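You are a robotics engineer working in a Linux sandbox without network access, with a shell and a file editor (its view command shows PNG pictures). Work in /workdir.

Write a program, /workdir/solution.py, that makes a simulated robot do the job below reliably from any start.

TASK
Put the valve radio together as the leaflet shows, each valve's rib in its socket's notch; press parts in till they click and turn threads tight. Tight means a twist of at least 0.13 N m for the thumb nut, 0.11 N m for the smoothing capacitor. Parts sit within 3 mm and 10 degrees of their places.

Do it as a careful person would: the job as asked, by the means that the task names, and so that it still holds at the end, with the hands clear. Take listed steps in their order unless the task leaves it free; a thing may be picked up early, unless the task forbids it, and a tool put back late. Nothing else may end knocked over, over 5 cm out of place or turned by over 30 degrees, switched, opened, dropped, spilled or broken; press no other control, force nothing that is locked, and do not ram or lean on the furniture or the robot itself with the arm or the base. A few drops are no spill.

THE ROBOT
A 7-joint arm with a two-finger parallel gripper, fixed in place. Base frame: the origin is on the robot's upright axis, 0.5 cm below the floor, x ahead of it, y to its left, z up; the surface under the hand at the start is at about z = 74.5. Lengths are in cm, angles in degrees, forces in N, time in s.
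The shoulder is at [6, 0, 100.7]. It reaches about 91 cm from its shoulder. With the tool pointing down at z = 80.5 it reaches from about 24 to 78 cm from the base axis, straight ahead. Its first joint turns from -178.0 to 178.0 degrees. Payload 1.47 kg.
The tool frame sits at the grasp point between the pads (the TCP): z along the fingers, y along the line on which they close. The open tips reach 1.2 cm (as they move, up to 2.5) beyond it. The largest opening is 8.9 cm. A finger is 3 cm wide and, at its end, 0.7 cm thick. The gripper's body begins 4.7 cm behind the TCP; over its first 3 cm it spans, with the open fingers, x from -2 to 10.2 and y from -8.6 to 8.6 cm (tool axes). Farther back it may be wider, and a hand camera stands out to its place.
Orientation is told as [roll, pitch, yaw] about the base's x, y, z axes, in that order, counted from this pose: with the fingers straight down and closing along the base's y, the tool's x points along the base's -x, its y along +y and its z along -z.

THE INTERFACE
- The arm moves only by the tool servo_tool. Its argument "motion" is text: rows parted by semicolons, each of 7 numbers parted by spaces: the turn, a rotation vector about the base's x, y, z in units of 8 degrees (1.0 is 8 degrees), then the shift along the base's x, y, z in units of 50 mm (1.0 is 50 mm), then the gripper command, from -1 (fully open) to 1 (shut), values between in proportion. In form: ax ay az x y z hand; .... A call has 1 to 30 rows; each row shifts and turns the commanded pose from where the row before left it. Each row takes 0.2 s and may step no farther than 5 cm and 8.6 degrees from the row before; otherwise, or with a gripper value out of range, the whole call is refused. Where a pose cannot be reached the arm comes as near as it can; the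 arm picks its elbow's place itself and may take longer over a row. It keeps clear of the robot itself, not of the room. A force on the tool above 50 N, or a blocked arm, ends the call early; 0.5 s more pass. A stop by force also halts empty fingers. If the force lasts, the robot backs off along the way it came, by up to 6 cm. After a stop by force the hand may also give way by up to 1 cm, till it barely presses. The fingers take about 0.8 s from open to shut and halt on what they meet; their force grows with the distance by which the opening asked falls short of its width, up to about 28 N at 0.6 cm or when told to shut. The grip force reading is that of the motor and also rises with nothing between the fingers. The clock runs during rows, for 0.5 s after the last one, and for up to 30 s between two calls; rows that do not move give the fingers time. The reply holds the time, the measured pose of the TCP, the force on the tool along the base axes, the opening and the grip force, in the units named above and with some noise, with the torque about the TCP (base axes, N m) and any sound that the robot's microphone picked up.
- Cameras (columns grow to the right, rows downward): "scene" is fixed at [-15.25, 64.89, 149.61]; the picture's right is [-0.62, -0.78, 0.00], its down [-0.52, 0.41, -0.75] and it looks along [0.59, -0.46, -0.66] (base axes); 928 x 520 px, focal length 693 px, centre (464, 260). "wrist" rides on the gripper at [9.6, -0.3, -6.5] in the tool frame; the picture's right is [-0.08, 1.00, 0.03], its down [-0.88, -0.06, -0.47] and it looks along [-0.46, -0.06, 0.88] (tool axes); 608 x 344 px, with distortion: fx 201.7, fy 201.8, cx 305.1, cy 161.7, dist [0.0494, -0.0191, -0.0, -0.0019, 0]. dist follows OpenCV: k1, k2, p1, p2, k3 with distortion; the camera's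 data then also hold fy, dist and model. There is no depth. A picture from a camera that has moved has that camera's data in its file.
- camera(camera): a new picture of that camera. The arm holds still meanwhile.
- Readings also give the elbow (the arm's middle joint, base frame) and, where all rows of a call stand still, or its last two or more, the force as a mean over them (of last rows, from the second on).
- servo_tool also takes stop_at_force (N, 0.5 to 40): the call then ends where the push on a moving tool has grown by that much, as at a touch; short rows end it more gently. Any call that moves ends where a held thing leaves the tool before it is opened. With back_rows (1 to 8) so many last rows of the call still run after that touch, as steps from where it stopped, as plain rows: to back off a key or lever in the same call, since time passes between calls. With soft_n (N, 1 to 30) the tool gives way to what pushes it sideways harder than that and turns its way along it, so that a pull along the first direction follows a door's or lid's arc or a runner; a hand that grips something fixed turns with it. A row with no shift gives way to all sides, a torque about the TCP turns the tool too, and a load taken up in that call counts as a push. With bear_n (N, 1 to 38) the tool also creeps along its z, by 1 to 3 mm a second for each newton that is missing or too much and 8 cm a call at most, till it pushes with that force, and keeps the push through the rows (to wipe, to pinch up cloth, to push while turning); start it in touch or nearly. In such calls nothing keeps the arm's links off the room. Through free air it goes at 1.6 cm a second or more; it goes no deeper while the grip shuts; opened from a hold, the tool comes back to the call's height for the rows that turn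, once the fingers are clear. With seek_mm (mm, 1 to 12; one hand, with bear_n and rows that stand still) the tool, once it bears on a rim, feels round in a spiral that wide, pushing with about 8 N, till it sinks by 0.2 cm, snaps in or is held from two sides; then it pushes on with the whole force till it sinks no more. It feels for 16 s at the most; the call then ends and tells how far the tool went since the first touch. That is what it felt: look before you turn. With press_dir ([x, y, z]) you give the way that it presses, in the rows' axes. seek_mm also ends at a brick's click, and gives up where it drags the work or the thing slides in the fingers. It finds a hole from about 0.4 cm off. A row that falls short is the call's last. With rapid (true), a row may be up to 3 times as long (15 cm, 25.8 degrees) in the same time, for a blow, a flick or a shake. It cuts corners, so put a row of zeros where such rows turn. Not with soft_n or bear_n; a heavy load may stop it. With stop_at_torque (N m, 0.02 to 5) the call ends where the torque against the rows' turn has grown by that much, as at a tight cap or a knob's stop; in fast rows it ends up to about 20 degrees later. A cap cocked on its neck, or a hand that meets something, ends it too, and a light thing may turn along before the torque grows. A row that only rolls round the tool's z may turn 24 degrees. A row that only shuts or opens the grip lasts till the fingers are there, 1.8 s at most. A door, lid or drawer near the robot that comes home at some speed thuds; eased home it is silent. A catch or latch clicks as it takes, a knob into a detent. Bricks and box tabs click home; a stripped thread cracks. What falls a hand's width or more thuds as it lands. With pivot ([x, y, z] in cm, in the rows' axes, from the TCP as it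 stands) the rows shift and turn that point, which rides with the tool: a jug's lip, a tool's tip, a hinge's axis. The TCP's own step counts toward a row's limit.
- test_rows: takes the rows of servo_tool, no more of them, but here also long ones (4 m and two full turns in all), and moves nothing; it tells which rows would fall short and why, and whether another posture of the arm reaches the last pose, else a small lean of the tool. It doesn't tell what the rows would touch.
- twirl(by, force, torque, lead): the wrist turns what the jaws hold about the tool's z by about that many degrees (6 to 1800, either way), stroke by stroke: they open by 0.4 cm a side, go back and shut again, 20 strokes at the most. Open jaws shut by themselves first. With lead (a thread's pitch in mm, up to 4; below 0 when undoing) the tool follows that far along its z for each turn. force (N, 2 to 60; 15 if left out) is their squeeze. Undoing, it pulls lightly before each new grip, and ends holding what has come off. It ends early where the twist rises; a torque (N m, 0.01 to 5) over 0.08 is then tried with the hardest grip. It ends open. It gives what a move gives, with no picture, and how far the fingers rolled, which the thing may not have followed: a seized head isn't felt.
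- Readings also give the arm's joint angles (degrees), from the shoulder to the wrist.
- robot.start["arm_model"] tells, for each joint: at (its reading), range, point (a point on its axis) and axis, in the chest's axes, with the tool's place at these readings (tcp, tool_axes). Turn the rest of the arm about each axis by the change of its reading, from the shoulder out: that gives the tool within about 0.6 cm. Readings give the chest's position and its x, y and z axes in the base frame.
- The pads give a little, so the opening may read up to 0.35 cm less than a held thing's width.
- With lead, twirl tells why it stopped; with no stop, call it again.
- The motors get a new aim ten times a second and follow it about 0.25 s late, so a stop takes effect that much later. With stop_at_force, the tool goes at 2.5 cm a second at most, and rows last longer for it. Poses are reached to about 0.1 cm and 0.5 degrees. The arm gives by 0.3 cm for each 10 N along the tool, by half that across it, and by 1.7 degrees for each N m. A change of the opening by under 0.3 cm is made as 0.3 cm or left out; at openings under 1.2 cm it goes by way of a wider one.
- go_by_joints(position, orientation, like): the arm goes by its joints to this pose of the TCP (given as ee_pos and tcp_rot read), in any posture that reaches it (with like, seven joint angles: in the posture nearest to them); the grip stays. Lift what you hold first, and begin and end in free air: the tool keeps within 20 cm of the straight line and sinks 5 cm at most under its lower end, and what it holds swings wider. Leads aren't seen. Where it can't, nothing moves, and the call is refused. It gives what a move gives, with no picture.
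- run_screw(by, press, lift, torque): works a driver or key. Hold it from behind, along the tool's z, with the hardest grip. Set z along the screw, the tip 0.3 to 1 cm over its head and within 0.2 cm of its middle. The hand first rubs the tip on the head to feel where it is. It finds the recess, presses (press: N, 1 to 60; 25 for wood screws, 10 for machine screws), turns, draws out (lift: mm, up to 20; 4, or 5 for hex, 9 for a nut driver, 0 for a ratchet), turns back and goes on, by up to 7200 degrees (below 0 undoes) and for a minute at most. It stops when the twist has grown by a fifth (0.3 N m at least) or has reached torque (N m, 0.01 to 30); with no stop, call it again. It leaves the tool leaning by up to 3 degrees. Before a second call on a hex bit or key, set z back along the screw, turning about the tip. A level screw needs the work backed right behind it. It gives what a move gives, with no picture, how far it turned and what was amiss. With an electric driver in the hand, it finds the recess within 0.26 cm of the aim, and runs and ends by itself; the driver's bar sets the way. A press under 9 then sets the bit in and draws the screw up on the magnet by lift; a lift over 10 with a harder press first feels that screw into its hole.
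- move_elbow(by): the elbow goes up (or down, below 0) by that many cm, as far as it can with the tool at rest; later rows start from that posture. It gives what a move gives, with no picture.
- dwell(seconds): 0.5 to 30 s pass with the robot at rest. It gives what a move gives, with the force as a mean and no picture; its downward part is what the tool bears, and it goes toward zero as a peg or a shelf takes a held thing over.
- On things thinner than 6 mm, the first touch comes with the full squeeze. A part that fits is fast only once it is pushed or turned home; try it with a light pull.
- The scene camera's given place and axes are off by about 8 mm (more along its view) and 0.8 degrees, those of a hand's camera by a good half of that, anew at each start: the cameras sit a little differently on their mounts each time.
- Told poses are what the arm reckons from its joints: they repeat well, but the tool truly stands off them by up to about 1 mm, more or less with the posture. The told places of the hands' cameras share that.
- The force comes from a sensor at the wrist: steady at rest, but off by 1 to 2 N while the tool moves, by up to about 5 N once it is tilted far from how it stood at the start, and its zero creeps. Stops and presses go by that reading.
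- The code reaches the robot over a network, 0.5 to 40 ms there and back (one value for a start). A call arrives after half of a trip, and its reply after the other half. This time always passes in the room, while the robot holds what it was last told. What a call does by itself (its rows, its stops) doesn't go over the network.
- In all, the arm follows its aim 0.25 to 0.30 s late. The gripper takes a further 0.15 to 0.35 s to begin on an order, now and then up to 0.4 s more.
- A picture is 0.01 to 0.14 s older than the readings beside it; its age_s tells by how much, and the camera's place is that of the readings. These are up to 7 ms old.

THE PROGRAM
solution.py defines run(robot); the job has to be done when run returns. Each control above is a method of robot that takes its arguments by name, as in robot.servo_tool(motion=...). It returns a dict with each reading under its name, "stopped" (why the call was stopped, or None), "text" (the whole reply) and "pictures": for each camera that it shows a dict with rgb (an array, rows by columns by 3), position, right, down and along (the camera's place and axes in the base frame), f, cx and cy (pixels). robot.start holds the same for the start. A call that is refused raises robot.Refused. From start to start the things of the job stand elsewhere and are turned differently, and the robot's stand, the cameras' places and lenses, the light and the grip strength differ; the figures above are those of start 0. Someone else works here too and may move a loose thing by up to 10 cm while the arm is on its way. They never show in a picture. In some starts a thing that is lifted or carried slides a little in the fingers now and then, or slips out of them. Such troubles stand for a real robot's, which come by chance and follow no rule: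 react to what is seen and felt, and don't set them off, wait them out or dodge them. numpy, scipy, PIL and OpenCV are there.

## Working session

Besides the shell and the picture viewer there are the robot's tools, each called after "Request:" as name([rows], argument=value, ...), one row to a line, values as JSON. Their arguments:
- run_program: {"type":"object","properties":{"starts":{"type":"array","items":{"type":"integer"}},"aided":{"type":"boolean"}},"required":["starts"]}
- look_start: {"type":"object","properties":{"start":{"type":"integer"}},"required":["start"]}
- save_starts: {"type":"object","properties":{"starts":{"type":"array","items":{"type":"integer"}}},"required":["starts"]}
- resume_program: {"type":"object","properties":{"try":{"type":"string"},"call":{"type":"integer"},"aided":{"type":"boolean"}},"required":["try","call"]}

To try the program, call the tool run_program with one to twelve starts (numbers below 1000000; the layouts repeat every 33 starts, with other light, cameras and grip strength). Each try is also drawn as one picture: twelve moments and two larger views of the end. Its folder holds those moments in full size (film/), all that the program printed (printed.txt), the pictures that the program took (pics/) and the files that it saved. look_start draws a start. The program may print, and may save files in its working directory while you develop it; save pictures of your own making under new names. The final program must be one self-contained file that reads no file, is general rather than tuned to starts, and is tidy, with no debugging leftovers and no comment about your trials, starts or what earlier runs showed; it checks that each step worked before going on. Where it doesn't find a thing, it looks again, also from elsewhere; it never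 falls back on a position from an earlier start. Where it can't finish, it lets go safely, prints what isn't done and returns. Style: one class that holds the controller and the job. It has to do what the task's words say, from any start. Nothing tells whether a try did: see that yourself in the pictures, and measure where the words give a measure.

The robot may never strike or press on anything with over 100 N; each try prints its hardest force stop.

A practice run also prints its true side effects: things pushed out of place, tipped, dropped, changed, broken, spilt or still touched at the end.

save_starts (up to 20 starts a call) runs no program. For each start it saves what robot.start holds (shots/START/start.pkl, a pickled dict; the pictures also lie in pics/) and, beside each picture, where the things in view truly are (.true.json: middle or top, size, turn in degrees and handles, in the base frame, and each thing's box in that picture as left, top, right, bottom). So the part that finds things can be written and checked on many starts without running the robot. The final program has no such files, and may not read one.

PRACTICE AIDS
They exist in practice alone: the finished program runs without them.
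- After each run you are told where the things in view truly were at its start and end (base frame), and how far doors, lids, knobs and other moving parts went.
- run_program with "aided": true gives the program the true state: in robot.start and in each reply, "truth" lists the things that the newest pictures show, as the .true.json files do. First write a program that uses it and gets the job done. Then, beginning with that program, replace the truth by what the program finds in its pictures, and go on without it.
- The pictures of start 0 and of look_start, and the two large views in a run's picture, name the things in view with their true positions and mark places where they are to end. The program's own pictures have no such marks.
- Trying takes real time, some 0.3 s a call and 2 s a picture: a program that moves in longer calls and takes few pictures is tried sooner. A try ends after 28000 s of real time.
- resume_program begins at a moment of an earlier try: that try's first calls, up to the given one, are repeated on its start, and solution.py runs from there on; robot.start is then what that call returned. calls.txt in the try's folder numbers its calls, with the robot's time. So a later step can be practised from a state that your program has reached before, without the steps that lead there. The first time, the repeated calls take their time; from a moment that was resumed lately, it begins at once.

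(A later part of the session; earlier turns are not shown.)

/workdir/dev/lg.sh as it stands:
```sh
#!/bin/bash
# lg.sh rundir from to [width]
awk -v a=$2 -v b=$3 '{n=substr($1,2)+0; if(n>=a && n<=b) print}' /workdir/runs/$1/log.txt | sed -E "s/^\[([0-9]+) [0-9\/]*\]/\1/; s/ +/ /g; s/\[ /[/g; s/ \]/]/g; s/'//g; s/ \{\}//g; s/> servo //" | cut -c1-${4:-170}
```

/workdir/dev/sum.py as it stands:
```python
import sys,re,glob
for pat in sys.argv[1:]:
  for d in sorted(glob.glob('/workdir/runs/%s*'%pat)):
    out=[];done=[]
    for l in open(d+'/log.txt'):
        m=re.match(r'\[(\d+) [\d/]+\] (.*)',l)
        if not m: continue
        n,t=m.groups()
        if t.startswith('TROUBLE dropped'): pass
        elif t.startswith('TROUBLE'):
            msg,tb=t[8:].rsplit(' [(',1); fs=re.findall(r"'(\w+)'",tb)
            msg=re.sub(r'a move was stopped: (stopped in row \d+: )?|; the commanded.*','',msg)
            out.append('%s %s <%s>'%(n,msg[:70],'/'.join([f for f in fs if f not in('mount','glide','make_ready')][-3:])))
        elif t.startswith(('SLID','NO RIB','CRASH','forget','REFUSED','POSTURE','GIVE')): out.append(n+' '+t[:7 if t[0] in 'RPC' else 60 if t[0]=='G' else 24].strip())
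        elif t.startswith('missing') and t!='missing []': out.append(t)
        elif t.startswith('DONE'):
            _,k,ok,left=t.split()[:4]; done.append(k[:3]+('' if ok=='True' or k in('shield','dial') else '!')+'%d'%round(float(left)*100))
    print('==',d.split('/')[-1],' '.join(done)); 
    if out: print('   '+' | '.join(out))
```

Request:
run_program(starts=[45,46,47,48,49,50,51,52,53,54,55,56], aided=true)

```text
start 45: the program ran to its end; ended at 1872 s after 1061 calls; force stops 0; side effects: none; picture: runs/017_start45/film.png
truly, at the start (base frame, cm): radio chassis middle [37.8, -1.7, 79.1], turned -93.0 degrees; round shield middle [49.2, 32.1, 77.8], turned -161.0 degrees; round shield middle [68.9, 18.1, 77.8], turned -33.0 degrees; dial plate middle [36.6, -40.8, 76.0], turned -13.0 degrees; grey radio valve middle [54.0, 21.0, 75.7], turned -36.0 degrees; grey radio valve middle [38.0, 32.7, 75.7], turned 0.0 degrees; red radio valve middle [63.1, 21.6, 75.9], turned -10.0 degrees; gold radio valve middle [41.6, 22.2, 76.1], turned 11.0 degrees; clear radio valve middle [60.8, 11.9, 76.1], turned -8.0 degrees; square coil can middle [46.0, 39.4, 76.0], turned 158.0 degrees; cream knob middle [42.8, 30.0, 75.4], turned -15.0 degrees; thumb nut middle [32.9, 20.5, 75.1], turned 174.0 degrees; square coil can middle [64.1, 38.1, 76.0], turned -127.0 degrees; cream knob middle [60.5, -22.7, 75.4], turned 90.0 degrees; thumb nut middle [61.4, -8.3, 75.1], turned 131.0 degrees; smoothing capacitor middle [57.7, 0.5, 75.9], turned -95.0 degrees
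truly, at the end (base frame, cm): radio chassis middle [37.8, -1.7, 79.1], turned -93.0 degrees; round shield middle [45.0, 6.0, 81.7], turned -174.0 degrees; round shield middle [45.3, 12.3, 81.7], turned -27.0 degrees; dial plate middle [31.9, 2.6, 82.1], turned -94.0 degrees; red radio valve middle [44.6, -0.3, 81.9], turned -96.0 degrees; gold radio valve middle [44.3, -6.7, 82.3], turned -93.0 degrees; clear radio valve middle [37.0, -15.0, 82.7], turned -96.0 degrees; square coil can middle [38.6, 3.2, 81.5], turned 87.0 degrees; cream knob middle [31.5, -4.2, 83.5], turned -88.0 degrees; thumb nut middle [31.2, -8.9, 82.9], turned -155.0 degrees; square coil can middle [38.9, 9.6, 81.5], turned -3.0 degrees; cream knob middle [32.2, 9.3, 83.5], turned -83.0 degrees; thumb nut middle [32.5, 14.1, 82.9], turned -1.0 degrees; smoothing capacitor middle [38.2, -3.2, 81.9], turned 151.0 degrees; voltage link middle [37.9, -8.7, 80.2], turned 87.0 degrees; cartridge fuse middle [30.5, -14.8, 79.7], turned 87.0 degrees
real 1715 cpu 85

start 46: the program ran to its end; ended at 1548 s after 968 calls; force stops 0; side effects: none; picture: runs/017_start46/film.png
truly, at the start (base frame, cm): radio chassis middle [42.2, 11.3, 79.2], turned -94.0 degrees; round shield middle [50.6, 32.9, 77.8], turned -51.0 degrees; round shield middle [43.2, 49.9, 77.8], turned 141.0 degrees; dial plate middle [43.0, -28.1, 75.9], turned 1.0 degrees; grey radio valve middle [52.8, 42.5, 75.8], turned -165.0 degrees; grey radio valve middle [62.8, 14.8, 75.8], turned 100.0 degrees; red radio valve middle [71.4, 32.2, 75.9], turned -88.0 degrees; gold radio valve middle [66.6, 54.7, 76.1], turned -35.0 degrees; clear radio valve middle [62.5, 25.2, 76.2], turned -18.0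 degrees; square coil can middle [62.5, 39.9, 76.0], turned -159.0 degrees; cream knob middle [54.7, 52.9, 75.4], turned -122.0 degrees; thumb nut middle [28.1, 10.8, 75.1], turned 73.0 degrees; square coil can middle [34.9, 34.6, 76.0], turned -38.0 degrees; cream knob middle [46.9, 57.9, 75.4], turned 81.0 degrees; thumb nut middle [41.6, -40.4, 75.1], turned 163.0 degrees; smoothing capacitor middle [56.1, -9.2, 75.9], turned 48.0 degrees
truly, at the end (base frame, cm): radio chassis middle [41.6, 11.5, 79.2], turned -96.0 degrees; round shield middle [49.8, 25.2, 81.7], turned -47.0 degrees; round shield middle [49.1, 19.0, 81.7], turned 84.0 degrees; dial plate middle [43.0, -28.1, 75.9], turned 1.0 degrees; grey radio valve middle [49.1, 18.9, 81.4], turned -95.0 degrees; grey radio valve middle [49.7, 25.2, 81.4], turned -98.0 degrees; red radio valve middle [48.5, 12.6, 81.9], turned -96.0 degrees; gold radio valve middle [47.9, 6.3, 82.3], turned -96.0 degrees; clear radio valve middle [40.3, -1.7, 82.8], turned -97.0 degrees; square coil can middle [42.6, 16.4, 81.5], turned 84.0 degrees; cream knob middle [54.7, 52.9, 75.4], turned -122.0 degrees; thumb nut middle [28.1, 10.8, 75.1], turned 73.0 degrees; square coil can middle [43.3, 22.7, 81.5], turned 84.0 degrees; cream knob middle [46.9, 57.9, 75.4], turned 81.0 degrees; thumb nut middle [41.6, -40.4, 75.1], turned 163.0 degrees; smoothing capacitor middle [42.0, 10.1, 81.9], turned 73.0 degrees
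Stopped, as the fuse is not in its place. Not done: fuse, plug, dial, nut, nut, knob, knob
real 1236 cpu 96

start 47: the program ran to its end; ended at 2070 s after 1152 calls; force stops 0; side effects: none; picture: runs/017_start47/film.png
truly, at the start (base frame, cm): radio chassis middle [46.5, 21.2, 79.0], turned -67.0 degrees; round shield middle [25.9, 48.4, 77.7], turned -139.0 degrees; round shield middle [42.2, 46.4, 77.7], turned -157.0 degrees; dial plate middle [68.7, -7.6, 76.1], turned 47.0 degrees; grey radio valve middle [26.8, 25.0, 75.8], turned 108.0 degrees; grey radio valve middle [60.0, 30.3, 75.8], turned 176.0 degrees; red radio valve middle [28.7, 40.4, 75.9], turned -167.0 degrees; gold radio valve middle [14.1, 50.6, 76.1], turned 64.0 degrees; clear radio valve middle [17.5, 42.9, 76.2], turned 63.0 degrees; square coil can middle [22.0, 37.4, 76.0], turned 30.0 degrees; cream knob middle [51.0, -6.7, 75.5], turned 23.0 degrees; thumb nut middle [54.6, -13.2, 75.2], turned -95.0 degrees; square coil can middle [50.0, 63.6, 76.0], turned 44.0 degrees; cream knob middle [31.6, 59.8, 75.5], turned 108.0 degrees; thumb nut middle [38.9, 58.4, 75.2], turned 104.0 degrees; smoothing capacitor middle [76.3, 9.9, 75.9], turned -70.0 degrees
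truly, at the end (base frame, cm): radio chassis middle [46.5, 21.2, 79.0], turned -67.0 degrees; round shield middle [49.4, 30.8, 81.5], turned 175.0 degrees; round shield middle [47.0, 36.4, 81.5], turned -164.0 degrees; dial plate middle [39.7, 22.5, 81.8], turned -67.0 degrees; red radio valve middle [51.7, 25.3, 81.6], turned -64.0 degrees; gold radio valve middle [54.1, 19.8, 81.9], turned -68.0 degrees; clear radio valve middle [51.5, 9.7, 82.4], turned -66.0 degrees; square coil can middle [42.7, 31.3, 81.3], turned -66.0 degrees; cream knob middle [37.2, 28.3, 83.1], turned 96.0 degrees; thumb nut middle [35.4, 32.4, 82.6], turned 137.0 degrees; square coil can middle [45.1, 25.7, 81.3], turned 113.0 degrees; cream knob middle [42.2, 16.5, 83.1], turned 21.0 degrees; thumb nut middle [44.0, 12.4, 82.6], turned 164.0 degrees; smoothing capacitor middle [47.5, 20.2, 81.6], turned -52.0 degrees; voltage link middle [49.6, 15.4, 80.0], turned 112.0 degrees; cartridge fuse middle [45.9, 7.1, 79.6], turned 113.0 degrees
real 1822 cpu 98

start 48: the program ran to its end; ended at 1845 s after 1038 calls; force stops 0; side effects: none; picture: runs/017_start48/film.png
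truly, at the start (base frame, cm): radio chassis middle [44.4, 21.3, 78.7], turned -76.0 degrees; round shield middle [54.8, 49.8, 77.3], turned 3.0 degrees; round shield middle [33.8, 58.5, 77.3], turned -174.0 degrees; dial plate middle [48.5, -13.7, 75.5], turned 18.0 degrees; grey radio valve middle [56.6, 42.0, 75.4], turned 8.0 degrees; grey radio valve middle [59.9, 33.7, 75.3], turned 2.0 degrees; red radio valve middle [39.9, 52.5, 75.5], turned 123.0 degrees; gold radio valve middle [30.2, 42.9, 75.7], turned 175.0 degrees; clear radio valve middle [45.9, 46.0, 75.8], turned 89.0 degrees; square coil can middle [27.5, 68.0, 75.6], turned -77.0 degrees; cream knob middle [43.7, -3.7, 75.0], turned -59.0 degrees; thumb nut middle [61.4, 56.9, 74.7], turned -60.0 degrees; square coil can middle [27.8, 57.3, 75.6], turned 87.0 degrees; cream knob middle [37.5, 44.4, 75.0], turned 117.0 degrees; thumb nut middle [35.1, -3.5, 74.7], turned -102.0 degrees; smoothing capacitor middle [59.3, 23.6, 75.5], turned -88.0 degrees
truly, at the end (base frame, cm): radio chassis middle [44.4, 21.3, 78.7], turned -76.0 degrees; round shield middle [47.2, 36.6, 81.2], turned 48.0 degrees; round shield middle [48.9, 30.6, 81.2], turned -169.0 degrees; dial plate middle [37.7, 23.5, 81.5], turned -76.0 degrees; grey radio valve middle [48.7, 30.6, 80.8], turned -75.0 degrees; grey radio valve middle [47.1, 36.6, 80.8], turned -75.0 degrees; red radio valve middle [50.3, 24.6, 81.3], turned -76.0 degrees; gold radio valve middle [51.9, 18.6, 81.7], turned -78.0 degrees; clear radio valve middle [47.6, 8.7, 82.2], turned -76.0 degrees; square coil can middle [43.6, 26.1, 81.0], turned 14.0 degrees; cream knob middle [35.9, 29.9, 82.9], turned -35.0 degrees; thumb nut middle [40.4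, 12.6, 82.4], turned -151.0 degrees; square coil can middle [42.1, 32.1, 81.0], turned -165.0 degrees; cream knob middle [39.2, 17.1, 82.9], turned 101.0 degrees; thumb nut middle [34.8, 34.4, 82.4], turned -52.0 degrees; smoothing capacitor middle [45.2, 20.1, 81.4], turned -100.0 degrees
real 1683 cpu 85

start 49: the program ran to its end; ended at 2055 s after 1122 calls; force stops 0; side effects: none; picture: runs/017_start49/film.png
truly, at the start (base frame, cm): radio chassis middle [42.9, 3.3, 78.0], turned -102.0 degrees; round shield middle [64.1, 25.9, 76.6], turned -100.0 degrees; round shield middle [38.2, 49.6, 76.6], turned 32.0 degrees; dial plate middle [47.2, -41.7, 74.8], turned -13.0 degrees; grey radio valve middle [60.0, 13.6, 74.6], turned -147.0 degrees; grey radio valve middle [76.7, 16.3, 74.6], turned -91.0 degrees; red radio valve middle [45.6, 28.0, 74.7], turned -18.0 degrees; gold radio valve middle [29.6, 6.2, 74.9], turned -10.0 degrees; clear radio valve middle [54.7, 26.3, 75.0], turned 6.0 degrees; square coil can middle [51.1, 37.4, 74.8], turned -19.0 degrees; cream knob middle [27.3, -14.2, 74.3], turned 74.0 degrees; thumb nut middle [58.5, 34.1, 73.9], turned 29.0 degrees; square coil can middle [63.5, 42.5, 74.8], turned -6.0 degrees; cream knob middle [54.6, -9.6, 74.3], turned -146.0 degrees; thumb nut middle [42.8, 34.5, 73.9], turned 176.0 degrees; smoothing capacitor middle [52.7, -21.6, 74.7], turned -114.0 degrees
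truly, at the end (base frame, cm): radio chassis middle [42.9, 3.3, 78.0], turned -102.0 degrees; round shield middle [52.3, 15.9, 80.5], turned -82.0 degrees; round shield middle [51.0, 9.8, 80.5], turned -31.0 degrees; dial plate middle [37.8, 8.5, 80.8], turned -103.0 degrees; red radio valve middle [49.7, 3.6, 80.6], turned -101.0 degrees; gold radio valve middle [48.4, -2.5, 81.0], turned -103.0 degrees; clear radio valve middle [40.1, -9.5, 81.5], turned -102.0 degrees; square coil can middle [45.7, 14.1, 80.3], turned -13.0 degrees; cream knob middle [39.1, 14.9, 82.2], turned 114.0 degrees; thumb nut middle [35.4, -2.7, 81.7], turned -58.0 degrees; square coil can middle [44.4, 8.0, 80.3], turned -12.0 degrees; cream knob middle [36.3, 1.9, 82.2], turned 131.0 degrees; thumb nut middle [40.1, 19.5, 81.7], turned 116.0 degrees; smoothing capacitor middle [43.0, 1.8, 80.7], turned -132.0 degrees; voltage link middle [41.9, -3.5, 79.0], turned -102.0 degrees; cartridge fuse middle [33.8, -8.3, 78.6], turned -102.0 degrees
real 1807 cpu 106

start 50: the program ran to its end; ended at 674 s after 425 calls; force stops 0; side effects: none; picture: runs/017_start50/film.png
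truly, at the start (base frame, cm): radio chassis middle [33.1, 33.1, 77.7], turned -55.0 degrees; round shield middle [4.1, 69.5, 76.4], turned -154.0 degrees; round shield middle [0.8, 57.4, 76.4], turned 144.0 degrees; dial plate middle [58.3, 8.4, 74.6], turned 36.0 degrees; grey radio valve middle [27.1, 63.2, 74.3], turned -131.0 degrees; grey radio valve middle [35.9, 64.1, 74.3], turned -116.0 degrees; red radio valve middle [17.1, 57.8, 74.5], turned -105.0 degrees; gold radio valve middle [41.5, 50.4, 74.7], turned -177.0 degrees; clear radio valve middle [35.6, 76.6, 74.8], turned 100.0 degrees; square coil can middle [16.4, 71.1, 74.6], turned 114.0 degrees; cream knob middle [9.2, 46.3, 74.1], turned 55.0 degrees; thumb nut middle [50.6, 39.8, 73.7], turned 100.0 degrees; square coil can middle [16.6, 49.8, 74.6], turned 127.0 degrees; cream knob middle [11.6, 55.5, 74.1], turned 100.0 degrees; thumb nut middle [54.0, -4.5, 73.7], turned -174.0 degrees; smoothing capacitor middle [64.7, 27.8, 74.5], turned 121.0 degrees
truly, at the end (base frame, cm): radio chassis middle [33.1, 33.1, 77.7], turned -55.0 degrees; round shield middle [4.1, 69.5, 76.4], turned -154.0 degrees; round shield middle [0.8, 57.4, 76.4], turned 144.0 degrees; dial plate middle [58.3, 8.4, 74.6], turned 36.0 degrees; grey radio valve middle [33.9, 43.4, 79.9], turned -55.0 degrees; grey radio valve middle [30.4, 48.5, 79.9], turned -56.0 degrees; red radio valve middle [37.6, 38.4, 80.4], turned -54.0 degrees; gold radio valve middle [41.1, 33.2, 80.8], turned -56.0 degrees; clear radio valve middle [35.6, 76.6, 74.8], turned 100.0 degrees; square coil can middle [16.4, 71.1, 74.6], turned 114.0 degrees; cream knob middle [9.2, 46.3, 74.1], turned 55.0 degrees; thumb nut middle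 [50.6, 39.8, 73.7], turned 100.0 degrees; square coil can middle [16.6, 49.8, 74.6], turned 127.0 degrees; cream knob middle [11.6, 55.5, 74.1], turned 100.0 degrees; thumb nut middle [54.0, -4.5, 73.7], turned -174.0 degrees; smoothing capacitor middle [64.7, 27.8, 74.5], turned 121.0 degrees
Stopped, as there is no way to grip the clear. Not done: clear, shield, shield, can, can, capacitor, fuse, plug, dial, nut, nut, knob, knob
real 635 cpu 72

start 51: the program ran to its end; ended at 2193 s after 1194 calls; force stops 0; side effects: none; picture: runs/017_start51/film.png
truly, at the start (base frame, cm): radio chassis middle [47.8, -11.1, 79.3], turned -85.0 degrees; round shield middle [37.6, 16.0, 77.9], turned -142.0 degrees; round shield middle [71.5, 1.2, 77.9], turned 19.0 degrees; dial plate middle [48.8, -48.3, 76.2], turned 11.0 degrees; grey radio valve middle [72.5, 22.9, 76.0], turned -105.0 degrees; grey radio valve middle [62.6, 16.2, 75.9], turned 180.0 degrees; red radio valve middle [39.5, 32.4, 76.1], turned -79.0 degrees; gold radio valve middle [68.2, -7.9, 76.3], turned -42.0 degrees; clear radio valve middle [51.2, 28.4, 76.4], turned 11.0 degrees; square coil can middle [37.9, 26.2, 76.2], turned 110.0 degrees; cream knob middle [45.4, 16.0, 75.6], turned -139.0 degrees; thumb nut middle [60.4, -15.3, 75.3], turned -65.0 degrees; square coil can middle [56.8, 15.0, 76.2], turned 74.0 degrees; cream knob middle [49.4, 19.4, 75.6], turned -171.0 degrees; thumb nut middle [68.8, -35.5, 75.3], turned 30.0 degrees; smoothing capacitor middle [66.1, -26.2, 76.1], turned -119.0 degrees
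truly, at the end (base frame, cm): radio chassis middle [47.8, -11.1, 79.3], turned -85.0 degrees; round shield middle [53.6, -2.6, 81.8], turned 172.0 degrees; round shield middle [53.1, 3.6, 81.8], turned 54.0 degrees; dial plate middle [41.5, -7.8, 82.1], turned -85.0 degrees; red radio valve middle [54.1, -8.8, 81.9], turned -82.0 degrees; gold radio valve middle [54.7, -14.9, 82.3], turned -85.0 degrees; clear radio valve middle [48.9, -24.0, 82.8], turned -84.0 degrees; square coil can middle [47.8, -6.2, 81.6], turned 95.0 degrees; cream knob middle [40.9, -1.2, 83.5], turned 177.0 degrees; thumb nut middle [42.4, -18.9, 82.9], turned -160.0 degrees; square coil can middle [47.3, -0.1, 81.6], turned -85.0 degrees; cream knob middle [42.0, -14.3, 83.5], turned 164.0 degrees; thumb nut middle [40.5, 3.4, 82.9], turned 134.0 degrees; smoothing capacitor middle [48.4, -12.4, 81.9], turned 60.0 degrees; voltage link middle [48.8, -17.8, 80.3], turned -85.0 degrees; cartridge fuse middle [42.6, -24.7, 79.8], turned -85.0 degrees
real 1976 cpu 104

start 52: the program ran to its end; ended at 2347 s after 1368 calls; force stops 0; side effects: none; picture: runs/017_start52/film.png
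truly, at the start (base frame, cm): radio chassis middle [40.7, 14.8, 78.4], turned -87.0 degrees; round shield middle [26.6, 60.1, 77.0], turned 164.0 degrees; round shield middle [54.9, 33.2, 77.0], turned -133.0 degrees; dial plate middle [45.9, -26.6, 75.0], turned -179.0 degrees; grey radio valve middle [23.3, 42.3, 74.9], turned -91.0 degrees; grey radio valve middle [35.1, 53.0, 74.9], turned -78.0 degrees; red radio valve middle [43.2, 46.5, 75.0], turned 2.0 degrees; gold radio valve middle [51.4, 47.9, 75.2], turned 129.0 degrees; clear radio valve middle [33.1, 43.6, 75.3], turned 57.0 degrees; square coil can middle [47.0, 57.4, 75.1], turned -57.0 degrees; cream knob middle [26.9, 18.5, 74.5], turned 168.0 degrees; thumb nut middle [27.0, 3.7, 74.2], turned -137.0 degrees; square coil can middle [24.9, 28.8, 75.1], turned -68.0 degrees; cream knob middle [57.5, 60.0, 74.5], turned 93.0 degrees; thumb nut middle [27.5, -1.2, 74.2], turned 118.0 degrees; smoothing capacitor middle [58.3, 7.4, 75.0], turned -58.0 degrees
truly, at the end (base frame, cm): radio chassis middle [40.7, 14.8, 78.4], turned -87.0 degrees; round shield middle [47.2, 23.5, 81.1], turned 76.0 degrees; round shield middle [47.0, 30.1, 81.1], turned -160.0 degrees; dial plate middle [34.2, 18.7, 81.4], turned -88.0 degrees; red radio valve middle [47.6, 16.9, 81.2], turned -86.0 degrees; gold radio valve middle [47.9, 10.4, 81.6], turned -89.0 degrees; clear radio valve middle [41.3, 1.0, 82.1], turned -89.0 degrees; square coil can middle [41.0, 19.9, 80.9], turned 3.0 degrees; cream knob middle [33.8, 25.6, 82.9], turned -59.0 degrees; thumb nut middle [33.6, 30.5, 82.3], turned 109.0 degrees; square coil can middle [40.7, 26.5, 80.9], turned 93.0 degrees; cream knob middle [34.4, 11.6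, 82.9], turned -15.0 degrees; thumb nut middle [34.6, 6.7, 82.3], turned 150.0 degrees; smoothing capacitor middle [41.3, 13.4, 81.3], turned -88.0 degrees; voltage link middle [41.5, 7.6, 79.5], turned -87.0 degrees; cartridge fuse middle [34.5, 0.6, 79.1], turned -87.0 degrees
real 1975 cpu 123

start 53: the program ran to its end; ended at 2184 s after 1219 calls; force stops 0; side effects: none; picture: runs/017_start53/film.png
truly, at the start (base frame, cm): radio chassis middle [36.8, -19.2, 78.7], turned -92.0 degrees; round shield middle [40.4, 20.8, 77.3], turned -121.0 degrees; round shield middle [57.1, 0.4, 77.3], turned 46.0 degrees; dial plate middle [35.4, -60.9, 75.5], turned -26.0 degrees; grey radio valve middle [27.8, 28.9, 75.2], turned 62.0 degrees; grey radio valve middle [23.3, 6.9, 75.2], turned 55.0 degrees; red radio valve middle [51.3, 8.5, 75.3], turned -7.0 degrees; gold radio valve middle [55.3, -10.1, 75.6], turned -85.0 degrees; clear radio valve middle [59.7, 20.0, 75.7], turned 166.0 degrees; square coil can middle [41.2, 8.6, 75.4], turned -46.0 degrees; cream knob middle [33.5, 5.8, 74.9], turned -72.0 degrees; thumb nut middle [22.7, -26.2, 74.5], turned 23.0 degrees; square coil can middle [51.4, 19.7, 75.4], turned -79.0 degrees; cream knob middle [27.7, 16.4, 74.9], turned 36.0 degrees; thumb nut middle [24.5, -47.9, 74.5], turned -108.0 degrees; smoothing capacitor middle [52.7, -23.5, 75.3], turned 145.0 degrees
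truly, at the end (base frame, cm): radio chassis middle [36.8, -19.2, 78.7], turned -92.0 degrees; round shield middle [44.0, -11.1, 81.3], turned -173.0 degrees; round shield middle [44.2, -4.7, 81.3], turned 10.0 degrees; dial plate middle [30.7, -14.9, 81.7], turned -93.0 degrees; red radio valve middle [43.7, -17.6, 81.4], turned -91.0 degrees; gold radio valve middle [43.5, -24.1, 81.8], turned -91.0 degrees; clear radio valve middle [36.3, -32.8, 82.3], turned -92.0 degrees; square coil can middle [37.7, -7.7, 81.1], turned 178.0 degrees; cream knob middle [30.9, -8.0, 83.1], turned 156.0 degrees; thumb nut middle [30.2, -26.7, 82.5], turned -62.0 degrees; square coil can middle [37.5, -14.1, 81.1], turned 178.0 degrees; cream knob middle [30.4, -21.8, 83.1], turned 24.0 degrees; thumb nut middle [31.1, -3.1, 82.5], turned 87.0 degrees; smoothing capacitor middle [37.2, -20.6, 81.5], turned 40.0 degrees; voltage link middle [37.0, -26.3, 79.8], turned -93.0 degrees; cartridge fuse middle [29.6, -32.6, 79.3], turned 88.0 degrees
real 1858 cpu 111

start 54: the program ran to its end; ended at 2043 s after 1120 calls; force stops 0; side effects: none; picture: runs/017_start54/film.png
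truly, at the start (base frame, cm): radio chassis middle [41.9, -3.9, 79.6], turned -98.0 degrees; round shield middle [46.4, 39.1, 78.2], turned -42.0 degrees; round shield middle [74.4, 28.3, 78.2], turned -55.0 degrees; dial plate middle [44.1, -42.3, 76.4], turned 5.0 degrees; grey radio valve middle [58.4, -11.3, 76.2], turned -39.0 degrees; grey radio valve middle [27.3, 7.9, 76.1], turned 43.0 degrees; red radio valve middle [60.6, 15.9, 76.3], turned -9.0 degrees; gold radio valve middle [59.6, 27.4, 76.5], turned 108.0 degrees; clear radio valve middle [50.0, 18.0, 76.6], turned -49.0 degrees; square coil can middle [40.2, 31.4, 76.4], turned 174.0 degrees; cream knob middle [27.3, -27.4, 75.8], turned 29.0 degrees; thumb nut middle [55.1, 39.4, 75.5], turned 165.0 degrees; square coil can middle [34.8, 36.8, 76.4], turned 8.0 degrees; cream knob middle [39.2, 42.4, 75.8], turned -110.0 degrees; thumb nut middle [39.8, -50.0, 75.5], turned 39.0 degrees; smoothing capacitor middle [53.5, -27.9, 76.3], turned 135.0 degrees
truly, at the end (base frame, cm): radio chassis middle [41.9, -3.9, 79.6], turned -98.0 degrees; round shield middle [50.7, 9.9, 82.3], turned -38.0 degrees; round shield middle [49.9, 3.4, 82.3], turned -93.0 degrees; dial plate middle [36.2, 1.1, 82.6], turned -98.0 degrees; red radio valve middle [49.0, -3.0, 82.4], turned -98.0 degrees; gold radio valve middle [48.1, -9.5, 82.8], turned -97.0 degrees; clear radio valve middle [40.0, -17.4, 83.3], turned -98.0 degrees; square coil can middle [44.0, 7.5, 82.1], turned -97.0 degrees; cream knob middle [37.1, 7.9, 84.1], turned 113.0 degrees; thumb nut middle [34.6, -10.7, 83.5], turned 33.0 degrees; square coil can middle [43.1, 1.1, 82.1], turned -98.0 degrees; cream knob middle [35.2, -5.9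, 84.1], turned -169.0 degrees; thumb nut middle [37.8, 12.7, 83.5], turned 65.0 degrees; smoothing capacitor middle [42.2, -5.4, 82.5], turned -83.0 degrees; voltage link middle [41.4, -11.0, 80.7], turned -98.0 degrees; cartridge fuse middle [33.3, -16.7, 80.2], turned -98.0 degrees
real 1893 cpu 99

start 55: the program ran to its end; ended at 1955 s after 1092 calls; force stops 0; side effects: none; picture: runs/017_start55/film.png
truly, at the start (base frame, cm): radio chassis middle [35.9, 4.7, 77.8], turned -86.0 degrees; round shield middle [57.9, 36.7, 76.3], turned 146.0 degrees; round shield middle [34.2, 44.7, 76.3], turned -14.0 degrees; dial plate middle [47.0, -33.0, 74.4], turned -6.0 degrees; grey radio valve middle [47.9, 46.0, 74.3], turned 16.0 degrees; grey radio valve middle [30.9, 53.0, 74.3], turned -179.0 degrees; red radio valve middle [63.7, 22.3, 74.4], turned -83.0 degrees; gold radio valve middle [52.8, 17.4, 74.6], turned -119.0 degrees; clear radio valve middle [41.5, 47.4, 74.7], turned 21.0 degrees; square coil can middle [25.9, 39.0, 74.5], turned -111.0 degrees; cream knob middle [58.4, -0.2, 74.0], turned -83.0 degrees; thumb nut middle [59.6, -21.4, 73.6], turned 66.0 degrees; square coil can middle [51.0, 34.5, 74.5], turned 96.0 degrees; cream knob middle [28.9, 29.0, 74.0], turned 101.0 degrees; thumb nut middle [36.3, -45.6, 73.6], turned -145.0 degrees; smoothing capacitor middle [51.2, -6.4, 74.4], turned 107.0 degrees
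truly, at the end (base frame, cm): radio chassis middle [35.8, 4.7, 77.8], turned -86.0 degrees; round shield middle [41.5, 19.9, 80.4], turned 101.0 degrees; round shield middle [42.1, 13.5, 80.4], turned -77.0 degrees; dial plate middle [29.2, 8.2, 80.7], turned -86.0 degrees; red radio valve middle [42.5, 7.0, 80.5], turned -84.0 degrees; gold radio valve middle [43.0, 0.6, 80.9], turned -85.0 degrees; clear radio valve middle [36.9, -8.8, 81.4], turned -85.0 degrees; square coil can middle [36.0, 9.8, 80.2], turned 94.0 degrees; cream knob middle [28.8, 15.1, 82.2], turned -71.0 degrees; thumb nut middle [30.2, -3.4, 81.6], turned -79.0 degrees; square coil can middle [35.5, 16.2, 80.2], turned 94.0 degrees; cream knob middle [29.8, 1.4, 82.2], turned -28.0 degrees; thumb nut middle [28.4, 20.0, 81.6], turned 174.0 degrees; smoothing capacitor middle [36.5, 3.3, 80.5], turned 75.0 degrees; voltage link middle [36.9, -2.3, 78.8], turned 94.0 degrees; cartridge fuse middle [30.2, -9.4, 78.3], turned -86.0 degrees
real 1708 cpu 94

start 56: the program ran to its end; ended at 262 s after 161 calls; force stops 0; side effects: none; picture: runs/017_start56/film.png
truly, at the start (base frame, cm): radio chassis middle [41.0, 30.6, 78.0], turned -59.0 degrees; round shield middle [28.1, 58.6, 76.7], turned 56.0 degrees; round shield middle [17.5, 71.3, 76.7], turned 71.0 degrees; dial plate middle [66.8, 2.5, 75.1], turned 20.0 degrees; grey radio valve middle [17.3, 52.8, 74.8], turned 161.0 degrees; grey radio valve middle [53.3, 51.2, 74.8], turned 37.0 degrees; red radio valve middle [43.3, 61.4, 74.9], turned -55.0 degrees; gold radio valve middle [52.9, 39.9, 75.0], turned -122.0 degrees; clear radio valve middle [37.6, 68.6, 75.2], turned -108.0 degrees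; square coil can middle [10.6, 56.9, 75.0], turned -52.0 degrees; cream knob middle [21.6, 76.0, 74.5], turned -159.0 degrees; thumb nut middle [54.0, -5.8, 74.1], turned -124.0 degrees; square coil can middle [49.2, 46.0, 75.0], turned 114.0 degrees; cream knob middle [31.2, 48.9, 74.5], turned 107.0 degrees; thumb nut middle [51.1, -2.5, 74.1], turned -71.0 degrees; smoothing capacitor middle [58.2, 9.7, 77.4], turned 47.0 degrees
truly, at the end (base frame, cm): radio chassis middle [41.0, 30.6, 78.0], turned -59.0 degrees; round shield middle [28.1, 58.6, 76.7], turned 56.0 degrees; round shield middle [17.5, 71.3, 76.7], turned 71.0 degrees; dial plate middle [66.8, 2.5, 75.1], turned 20.0 degrees; grey radio valve middle [18.4, 60.6, 76.3], turned 159.0 degrees; grey radio valve middle [23.5, 48.2, 76.3], turned 159.0 degrees; red radio valve middle [43.3, 61.4, 74.9], turned -55.0 degrees; gold radio valve middle [52.9, 39.9, 75.0], turned -122.0 degrees; clear radio valve middle [37.6, 68.6, 75.2], turned -108.0 degrees; square coil can middle [10.6, 56.9, 75.0], turned -52.0 degrees; cream knob middle [21.6, 76.0, 74.5], turned -159.0 degrees; thumb nut middle [54.0, -5.8, 74.1], turned -124.0 degrees; square coil can middle [49.2, 46.0, 75.0], turned 114.0 degrees; cream knob middle [31.2, 48.9, 74.5], turned 107.0 degrees; thumb nut middle [51.1, -2.5, 74.1], turned -71.0 degrees; smoothing capacitor middle [58.2, 9.7, 77.4], turned 47.0 degrees
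Stopped, as a move was stopped: stopped in row 1: the arm was blocked (arm near the robot's body); the commanded pose is now the measured one. Not done: grey, grey, red, gold, clear, shield, shield, can, can, capacitor, fuse, plug, dial, nut, nut, knob, knob
real 347 cpu 54
```

```bash
cd /workdir; python3 dev/sum.py 017
```

```text
== 017_start45 gre13 gre12 red8 gol10 cle24 shi1 shi3 can7 can6 cap6 fus0 plu16 dia-2 nut0 nut-1 kno0 kno3
== 017_start46 gre10 gre10 red1 gol4 cle20 shi-3 shi-2 can5 can10 cap1 fus-123 fus-108 fus-99
   506 SLID | 702 the fuse is not in its place <> | 736 the held thing left the tool <insert/take/rise> | 807 the fuse is not in its place <> | 843 the held thing left the tool <insert/take/rise> | 878 the held thing left the tool <insert/take/rise> | 908 there is no way to grip the fuse <insert> | 965 the fuse is not in its place <> | 965 GIVE UP Traceback (most recent call last):
== 017_start47 gre14 gre15 red9 gol10 cle23 shi3 shi2 can8 can7 cap6 fus-2 plu17 dia0 nut0 nut0 kno0 kno2
   255 the red has been moved <insert/take> | 271 the red has been moved <insert/take> | 287 the red has been moved <insert/take> | 304 the fingers met something beside the red <insert/take> | 321 the fingers met something beside the red <insert/take> | 338 the fingers met something beside the red <insert/take>
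== 017_start48 gre19 gre18 red10 gol12 cle26 shi2 shi2 can10 can10 cap9 fus2 plu19 dia2 nut0 nut4 kno4 kno3
== 017_start49 gre8 gre7 red3 gol4 cle20 shi-6 shi-7 can5 can3 cap1 fus-15 plu10 dia-7 nut-8 nut-9 kno-3 kno-5
   784 there is no free way for the arm <insert/put_down/travel>
== 017_start50 gre7 gre6 red1 gol4
   308 REFUSED | 352 there is no way to grip the clear <insert> | 363 there is no way to grip the clear <insert> | 374 there is no way to grip the clear <insert> | 386 there is no way to grip the clear <insert> | 397 there is no way to grip the clear <insert> | 409 there is no way to grip the clear <insert> | 421 there is no way to grip the clear <insert> | 421 GIVE UP Traceback (most recent call last):
== 017_start51 gre-5 gre-5 red-12 gol-13 cle2 shi-19 shi-18 can-11 can-10 cap-13 fus!9 fus-21 plu0 dia-20 nut-18 nut-21 kno-20 kno-20
   133 SLID | 159 the grey has been moved <insert/take> | 208 SLID | 735 the fuse is not fast <pull_on> | 881 SLID | 1029 there is no way to grip the nut <insert>
== 017_start52 gre6 gre9 red2 gol2 cle19 shi-7 shi-7 can3 can2 cap0 fus-121 fus-79 fus-9 plu12 dia-7 nut-6 nut-7 kno-3 kno-5
   284 the gold has been moved <insert/take> | 734 the fuse is not in its place <> | 769 the held thing left the tool <insert/take/rise> | 798 there is no way to grip the fuse <insert> | 809 there is no way to grip the fuse <insert> | 867 the fuse is not in its place <> | 1077 there is no free way for the arm <insert/take/travel> | 1203 the fingers met something beside the nut <insert/take>
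== 017_start53 gre12 gre10 red4 gol6 cle20 shi-4 shi-4 can2 can1 cap3 fus-3 plu11 dia-5 nut-8 nut-7 kno-6 kno-4
   185 the held thing left the tool <insert/take/rise> | 278 the held thing left the tool <insert/put_down/travel> | 608 the held thing left the tool <insert/travel> | 697 the held thing left the tool <insert/lead_in>
== 017_start54 gre15 gre14 red8 gol11 cle23 shi-2 shi-2 can6 can8 cap6 fus-4 plu13 dia-5 nut-2 nut-3 kno-2 kno1
== 017_start55 gre20 gre21 red12 gol15 cle29 shi4 shi4 can12 can11 cap10 fus2 plu27 dia4 nut3 nut4 kno4 kno5
   188 the held thing left the tool <insert/take/rise> | 598 the held thing left the tool <insert/travel> | 829 SLID
== 017_start56 
   135 REFUSED | 136 the arm was blocked (arm near the robot's body) <look_from/travel/swing> | 139 the arm was blocked (arm near the robot's body) <look_at/look_from/travel> | 142 the arm was blocked (arm near the robot's body) <look_at/look_from/travel> | 144 REFUSED | 145 the arm was blocked (arm near the robot's body) <look_from/travel/swing> | 147 REFUSED | 148 the arm was blocked (arm near the robot's body) <look_from/travel/swing> | 151 the arm was blocked (arm near the robot's body) <look_at/look_from/travel> | 153 REFUSED | 154 the arm was blocked (arm near the robot's body) <look_from/travel/swing> | 154 GIVE UP Traceback (most recent call last):
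```

```bash
cd /workdir && dev/lg.sh 017_start46 660 880 200 | cut -c1-200
```

```text
661 > twirl {by: 165, force: 20, lead: 1.2, torque: 0.16} z 85.55 F [-0.1 0.4 -0.2] T [-0.05 0.01 0.] open 4.12 {stopped: the twist at the wrist rose to the torque asked for, fingers rolled: 1.0, stro
667 top at 0.01
668 DONE capacitor True 0.01
676 look fuse [(0.47, 0.36, 89)] [29.69 -15.61 77.02] 
676 plan fuse 6.67 lean 0.0 10.0 to [34.72 -1.65 79.78] 90.0
680 last look 0.4 [-0.04 0.]
687 in hand fuse 0.44 0.48 [0.07 -0. 0.07] [0. 0.12 0.]
687 chassis 0.43 0.69 [-0.02 -0.] -0.06
689 LEFT fuse 0.5 of 0.6
697 top at 0.46
698 {bear_n: 8} z 83.26 F [-2.7 0.4 7.4] T [0. 0.21 -0.01] open 0.00
698 after bear 8 [0.12 -0.03 -0.1] [-2.7 0.4 7.4]
699 {bear_n: 16} z 83.00 F [0.1 -2.1 10.] T [-0.07 0.14 0.04] open 0.00
699 after bear 16 [0.29 -0.04 -0.36] [0.1 -2.1 10.]
700 {bear_n: 24} z 81.77 F [7.8 -0.8 6.] T [-0.09 -0.03 0.02] open 0.00 {heard: snap}
700 after bear 24 [0.6 -0.02 -1.59] [7.8 -0.8 6.]
701 {bear_n: 1.5} z 81.67 F [3.7 0.1 3.7] T [-0.06 0.03 0.] open 0.00
702 DONE fuse True -1.23
702 TROUBLE the fuse is not in its place [(mount, 1884)]
707 chassis 0.45 0.76 [0.03 0.02] 0.14
723 look fuse [(0.51, 0.39, 88)] [34.67 -1.61 79.71] 
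723 stock fuse 0.39 [34.67 -1.61 79.71] 88.85
729 look fuse [(0.49, 0.41, 83)] [34.72 -1.23 79.22] 
729 plan fuse 8.65 lean 10.0 10.0 to [42.16 38.73 75.02] 90.0
733 last look 0.31 [-0.25 0.37]
736 z 84.47 F [0.4 0.3 0.3] T [-0.02 0.08 -0.01] open 0.39 {stopped: stopped in row 3: the held thing left the tool; the commanded pose is now the measured one}
736 TROUBLE a move was stopped: stopped in row 3: the held thing left the tool; the commanded pose is now the measured one [(mount, 1874), (insert, 1854), (make_ready, 1751), (take, 1677), (rise, 1643
742 chassis 0.54 0.82 [-0.3 0.19] -1.13
757 look fuse [(0.48, 0.38, 89)] [34.14 -1.28 79.92] 
757 stock fuse 0.38 [34.14 -1.28 79.92] 89.29
763 look fuse [(0.49, 0.41, 99)] [34.14 -1.57 78.98] 
763 plan fuse 12.37 lean 10.0 10.0 to [42.16 38.73 75.02] 90.0
767 last look 0.32 [-0.41 0.26]
770 z 84.43 F [0.3 0. 0.3] T [0.02 0.09 0.] open 3.81 {heard: pop}
773 z 78.12 F [0.3 0.4 0.5] T [-0.04 0.09 -0.02] open 2.77 {stopped: stopped in row 7: the held thing left the tool; the commanded pose is now the measured one}
773 put down 0.61
781 look fuse [(0.48, 0.43, 89)] [43.16 38.62 74.97] 
781 plan fuse 10.13 lean 0.0 10.0 to [34.2 -1.3 79.77] 90.0
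785 last look 0.36 [-0.02 0.]
792 in hand fuse 0.61 0.65 [0.13 0. -0.08] [-0. 0.22 0.]
792 chassis 0.47 0.66 [-0.2 -0.08] -0.29
794 LEFT fuse 0.58 of 0.6
802 top at 0.47
803 {bear_n: 8} z 83.27 F [-2.8 0.5 8.] T [-0.01 0.21 -0.01] open 0.00
803 after bear 8 [0.09 0.02 -0.1] [-2.8 0.5 8.]
804 {bear_n: 16} z 83.03 F [-0.3 0.2 9.1] T [-0.01 0.17 -0.01] open 0.00
804 after bear 16 [0.26 0. -0.34] [-0.3 0.2 9.1]
805 {bear_n: 24} z 81.90 F [8.7 -0.2 7.] T [-0.02 0.01 -0.01] open 0.00 {heard: snap}
805 after bear 24 [0.62 -0.08 -1.47] [8.7 -0.2 7.]
806 {bear_n: 1.5} z 81.82 F [4.5 -1.4 3.3] T [-0.09 0.02 0.] open 0.00
807 DONE fuse True -1.08
807 TROUBLE the fuse is not in its place [(mount, 1884)]
813 chassis 0.55 0.83 [0.08 0.05] -0.03
828 look fuse [(0.41, 0.35, 88)] [34.01 -0.49 79.71] 
828 stock fuse 0.35 [34.01 -0.49 79.71] 88.53
834 look fuse [(0.52, 0.37, 88)] [33.94 -1.33 79.71] 
834 plan fuse 11.96 lean 10.0 10.0 to [42.16 38.73 75.02] 90.0
840 last look 0.36 [-0.02 -0.05]
843 z 84.60 F [0.4 0.4 0.4] T [-0.04 0.11 -0.03] open 2.60 {stopped: stopped in row 3: the held thing left the tool; the commanded pose is now the measured one}
843 TROUBLE a move was stopped: stopped in row 3: the held thing left the tool; the commanded pose is now the measured one [(mount, 1874), (insert, 1854), (make_ready, 1751), (take, 1677), (rise, 1643
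849 chassis 0.59 0.84 [0.01 0.01] -0.2
865 look fuse [(0.54, 0.39, 86)] [33.93 -1.21 79.71] 
865 stock fuse 0.39 [33.93 -1.21 79.71] 86.01
871 look fuse [(0.52, 0.37, 82)] [33.95 -1.01 79.43] 
871 plan fuse 15.09 lean 10.0 10.0 to [42.16 38.73 75.02] 90.0
875 last look 0.4 [-0.24 -0.32]
878 z 84.85 F [0.4 0.5 0.2] T [-0.05 0.11 -0.02] open 0.00 {stopped: stopped in row 3: the held thing left the tool; the commanded pose is now the measured one}
878 TROUBLE a move was stopped: stopped in row 3: the held thing left the tool; the commanded pose is now the measured one [(mount, 1874), (insert, 1854), (make_ready, 1751), (take, 1677), (rise, 1643
```

```bash
cd /workdir && dev/lg.sh 017_start51 0 40 200 | cut -c1-220; dev/lg.sh 017_start51 120 215 200 | cut -c1-180;  dev/lg.sh 017_start51 700 790 200 | cut -c1-180
```

```text
9 chassis 0.79 [47.39 -11.24 74.5] -84.0
9 calibrate 0.77 [0.26 0.07 0.52 -0.95 -0.01 0.15 0.22 0.39 -0.24 0.23 -0.15] [2.65 2.09 5.84 2.02 0.04 2.43 2.15 5.67 0.87 1.6 1.89]
34 calibrate 0.8 [0.15 0.17 -0.2 0.05 0.01 0.22 -0.19 0.02 0.03 0.04 -0.11] [0.04 0.04 0.21 0.35 0.01 0.12 0.16 0.21 0.21 0.28 0.27]
34 leaflet 1.29 [-0.99 29.5 0. 1.]
122 rib 5.29 0.58
122 plan grey 0.89 lean 0.0 0.0 to [53.12 3.72 78.71] 0.0
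126 last look 0.69 [0.02 0.05]
133 in hand grey 0.42 0.68 [0.17 0. -0.42] [-0. -1.45 -0.]
133 SLID
133 rib turn 0.89 [-0.07 0.03 3.35]
133 chassis 0.48 0.83 [-0.1 -0.11] -0.11
135 LEFT grey 0.46 of 1.16
137 {bear_n: 8} z 84.15 F [-5. 0.1 8.] T [-0.04 0.09 0.] open 2.48
137 after bear 8 [0.01 0.01 -0.02] [-5. 0.1 8.]
138 {bear_n: 16} z 84.09 F [-7.1 0.2 16.5] T [-0.04 0.19 0.01] open 2.48
138 after bear 16 [0.02 -0.01 -0.08] [-7.1 0.2 16.5]
139 {bear_n: 24} z 83.96 F [-10.7 -0.2 23.] T [0.01 0.13 -0.02] open 2.48 {heard: snap}
139 after bear 24 [-0.11 0.02 -0.21] [-10.7 -0.2 23.]
140 {bear_n: 1.5} z 83.96 F [-3.2 0.6 1.2] T [0.09 -0.3 -0.03] open 2.48
147 top at -0.05
148 DONE grey True -0.05
154 look grey [(0.72, 0.88, 88)] [72.56 23. 76.02] 
154 plan grey 5.44 lean 51.31 37.0 to [60.3 26.5 74.82] 0.0
159 last look 0.0 [0.05 0.06]
159 TROUBLE the grey has been moved [(mount, 1874), (insert, 1854), (make_ready, 1751), (take, 1670)]
164 chassis 0.49 0.79 [0.08 0.26] 0.19
170 look grey [(0.71, 0.66, 87)] [66.25 19.89 76.01] 
176 look grey [(0.64, 0.76, 90)] [66.37 19.95 75.94] 
176 plan grey 6.12 lean 25.56 65.0 to [62.8 26.5 74.82] 0.0
180 last look 0.59 [0.07 -0.04]
186 put down -0.13
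197 look grey [(0.63, 0.73, 0)] [62.78 26.57 77.53] 
197 rib 2.51 0.41
197 plan grey 1.06 lean 0.0 0.0 to [53.64 -2.31 78.71] 0.0
201 last look 0.62 [0. 0.07]
208 in hand grey 0.42 0.81 [0.11 -0. -0.32] [0.01 -1.03 0.]
208 SLID
208 rib turn 0.88 [0.02 0.01 -1.69]
208 chassis 0.46 0.9 [-0.05 -0.23] -0.11
210 LEFT grey 1.21 of 1.16
212 {bear_n: 9, seek_mm: 3} z 84.19 F [-0.3 0.1 0.5] T [-0.01 0. 0.] open 2.48 {stopped: stopped in row 3: it sank and bears again, or is held from two sides; the commanded pose is
212 after seek [-0.02 -0.03 0.38]
213 {bear_n: 8} z 84.16 F [-3.9 0.2 8.3] T [0.01 0.09 0.] open 2.48
213 after bear 8 [0.03 -0.03 -0.03] [-3.9 0.2 8.3]
214 {bear_n: 16} z 84.14 F [-6.3 -0.2 15.7] T [0.02 0.2 0.] open 2.48
214 after bear 16 [0.03 -0.03 -0.05] [-6.3 -0.2 15.7]
215 {bear_n: 24} z 84.03 F [-8.8 -0.6 23.3] T [0.15 0.27 0.05] open 2.48 {heard: snap}
215 after bear 24 [-0.07 -0.07 -0.16] [-8.8 -0.6 23.3]
702 last look 0.33 [-0.02 0.09]
710 in hand fuse 0.66 0.69 [-0.04 0. -0.03] [0. -0.08 -0.]
710 chassis 0.24 0.72 [0.04 0.1] -0.05
712 LEFT fuse 0.44 of 0.6
720 top at 0.29
721 {bear_n: 8} z 83.14 F [-1.1 0.8 7.4] T [0.1 0.12 0.] open 0.00
721 after bear 8 [0.04 -0.04 -0.05] [-1.1 0.8 7.4]
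722 {bear_n: 16} z 82.98 F [-3.4 0.1 14.7] T [0.19 0.19 0.04] open 0.00
722 after bear 16 [0.06 -0.12 -0.21] [-3.4 0.1 14.7]
723 {bear_n: 24} z 82.96 F [-6. 2. 24.2] T [0.25 0.29 0.05] open 0.00
723 after bear 24 [0.06 -0.12 -0.23] [-6. 2. 24.2]
724 {bear_n: 31} z 82.96 F [-7.1 0.9 30.6] T [0.26 0.3 0.06] open 0.00
724 after bear 31 [0.05 -0.11 -0.23] [-7.1 0.9 30.6]
725 {bear_n: 38} z 82.95 F [-7.7 1.5 39.1] T [0.29 0.32 0.05] open 0.00
725 after bear 38 [0.04 -0.11 -0.24] [-7.7 1.5 39.1]
726 {bear_n: 38} z 82.95 F [-4. -0.6 37.] T [0.21 0.24 0.02] open 0.00
726 after bear 38 [0.02 -0.1 -0.24] [-4. -0.6 37.]
727 after bear 44 [0.01 -0.09 -0.24] [-4.2 -2.3 41.2]
728 {bear_n: 1.5} z 82.99 F [0.2 -0.2 5.] T [0.08 0.08 0.] open 0.00
729 DONE fuse False 0.09
734 z 84.26 F [0.2 -0.6 -0.4] T [0.09 0.02 0.] open 0.00 {stopped: stopped in row 13: the held thing left the tool; the commanded pose is now the measured one}
735 TROUBLE the fuse is not fast [(mount, 1887), (pull_on, 1848)]
741 chassis 0.45 0.8 [-0.1 0.09] 0.18
756 look fuse [(0.4, 0.37, 71)] [42.66 -25.42 79.8] 
756 stock fuse 0.37 [42.66 -25.42 79.8] 71.96
762 look fuse [(0.38, 0.35, 71)] [42.62 -25.27 79.95] 
762 plan fuse 4.67 lean 20.0 20.0 to [60.3 14. 75.31] 90.0
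766 last look 0.21 [0.32 -0.15]
772 put down -0.03
780 look fuse [(0.36, 0.38, 90)] [60.38 13.95 75.25] 
780 plan fuse 3.91 lean 0.0 20.0 to [42.55 -24.47 79.99] 90.0
784 last look 0.36 [-0.04 0.01]
```

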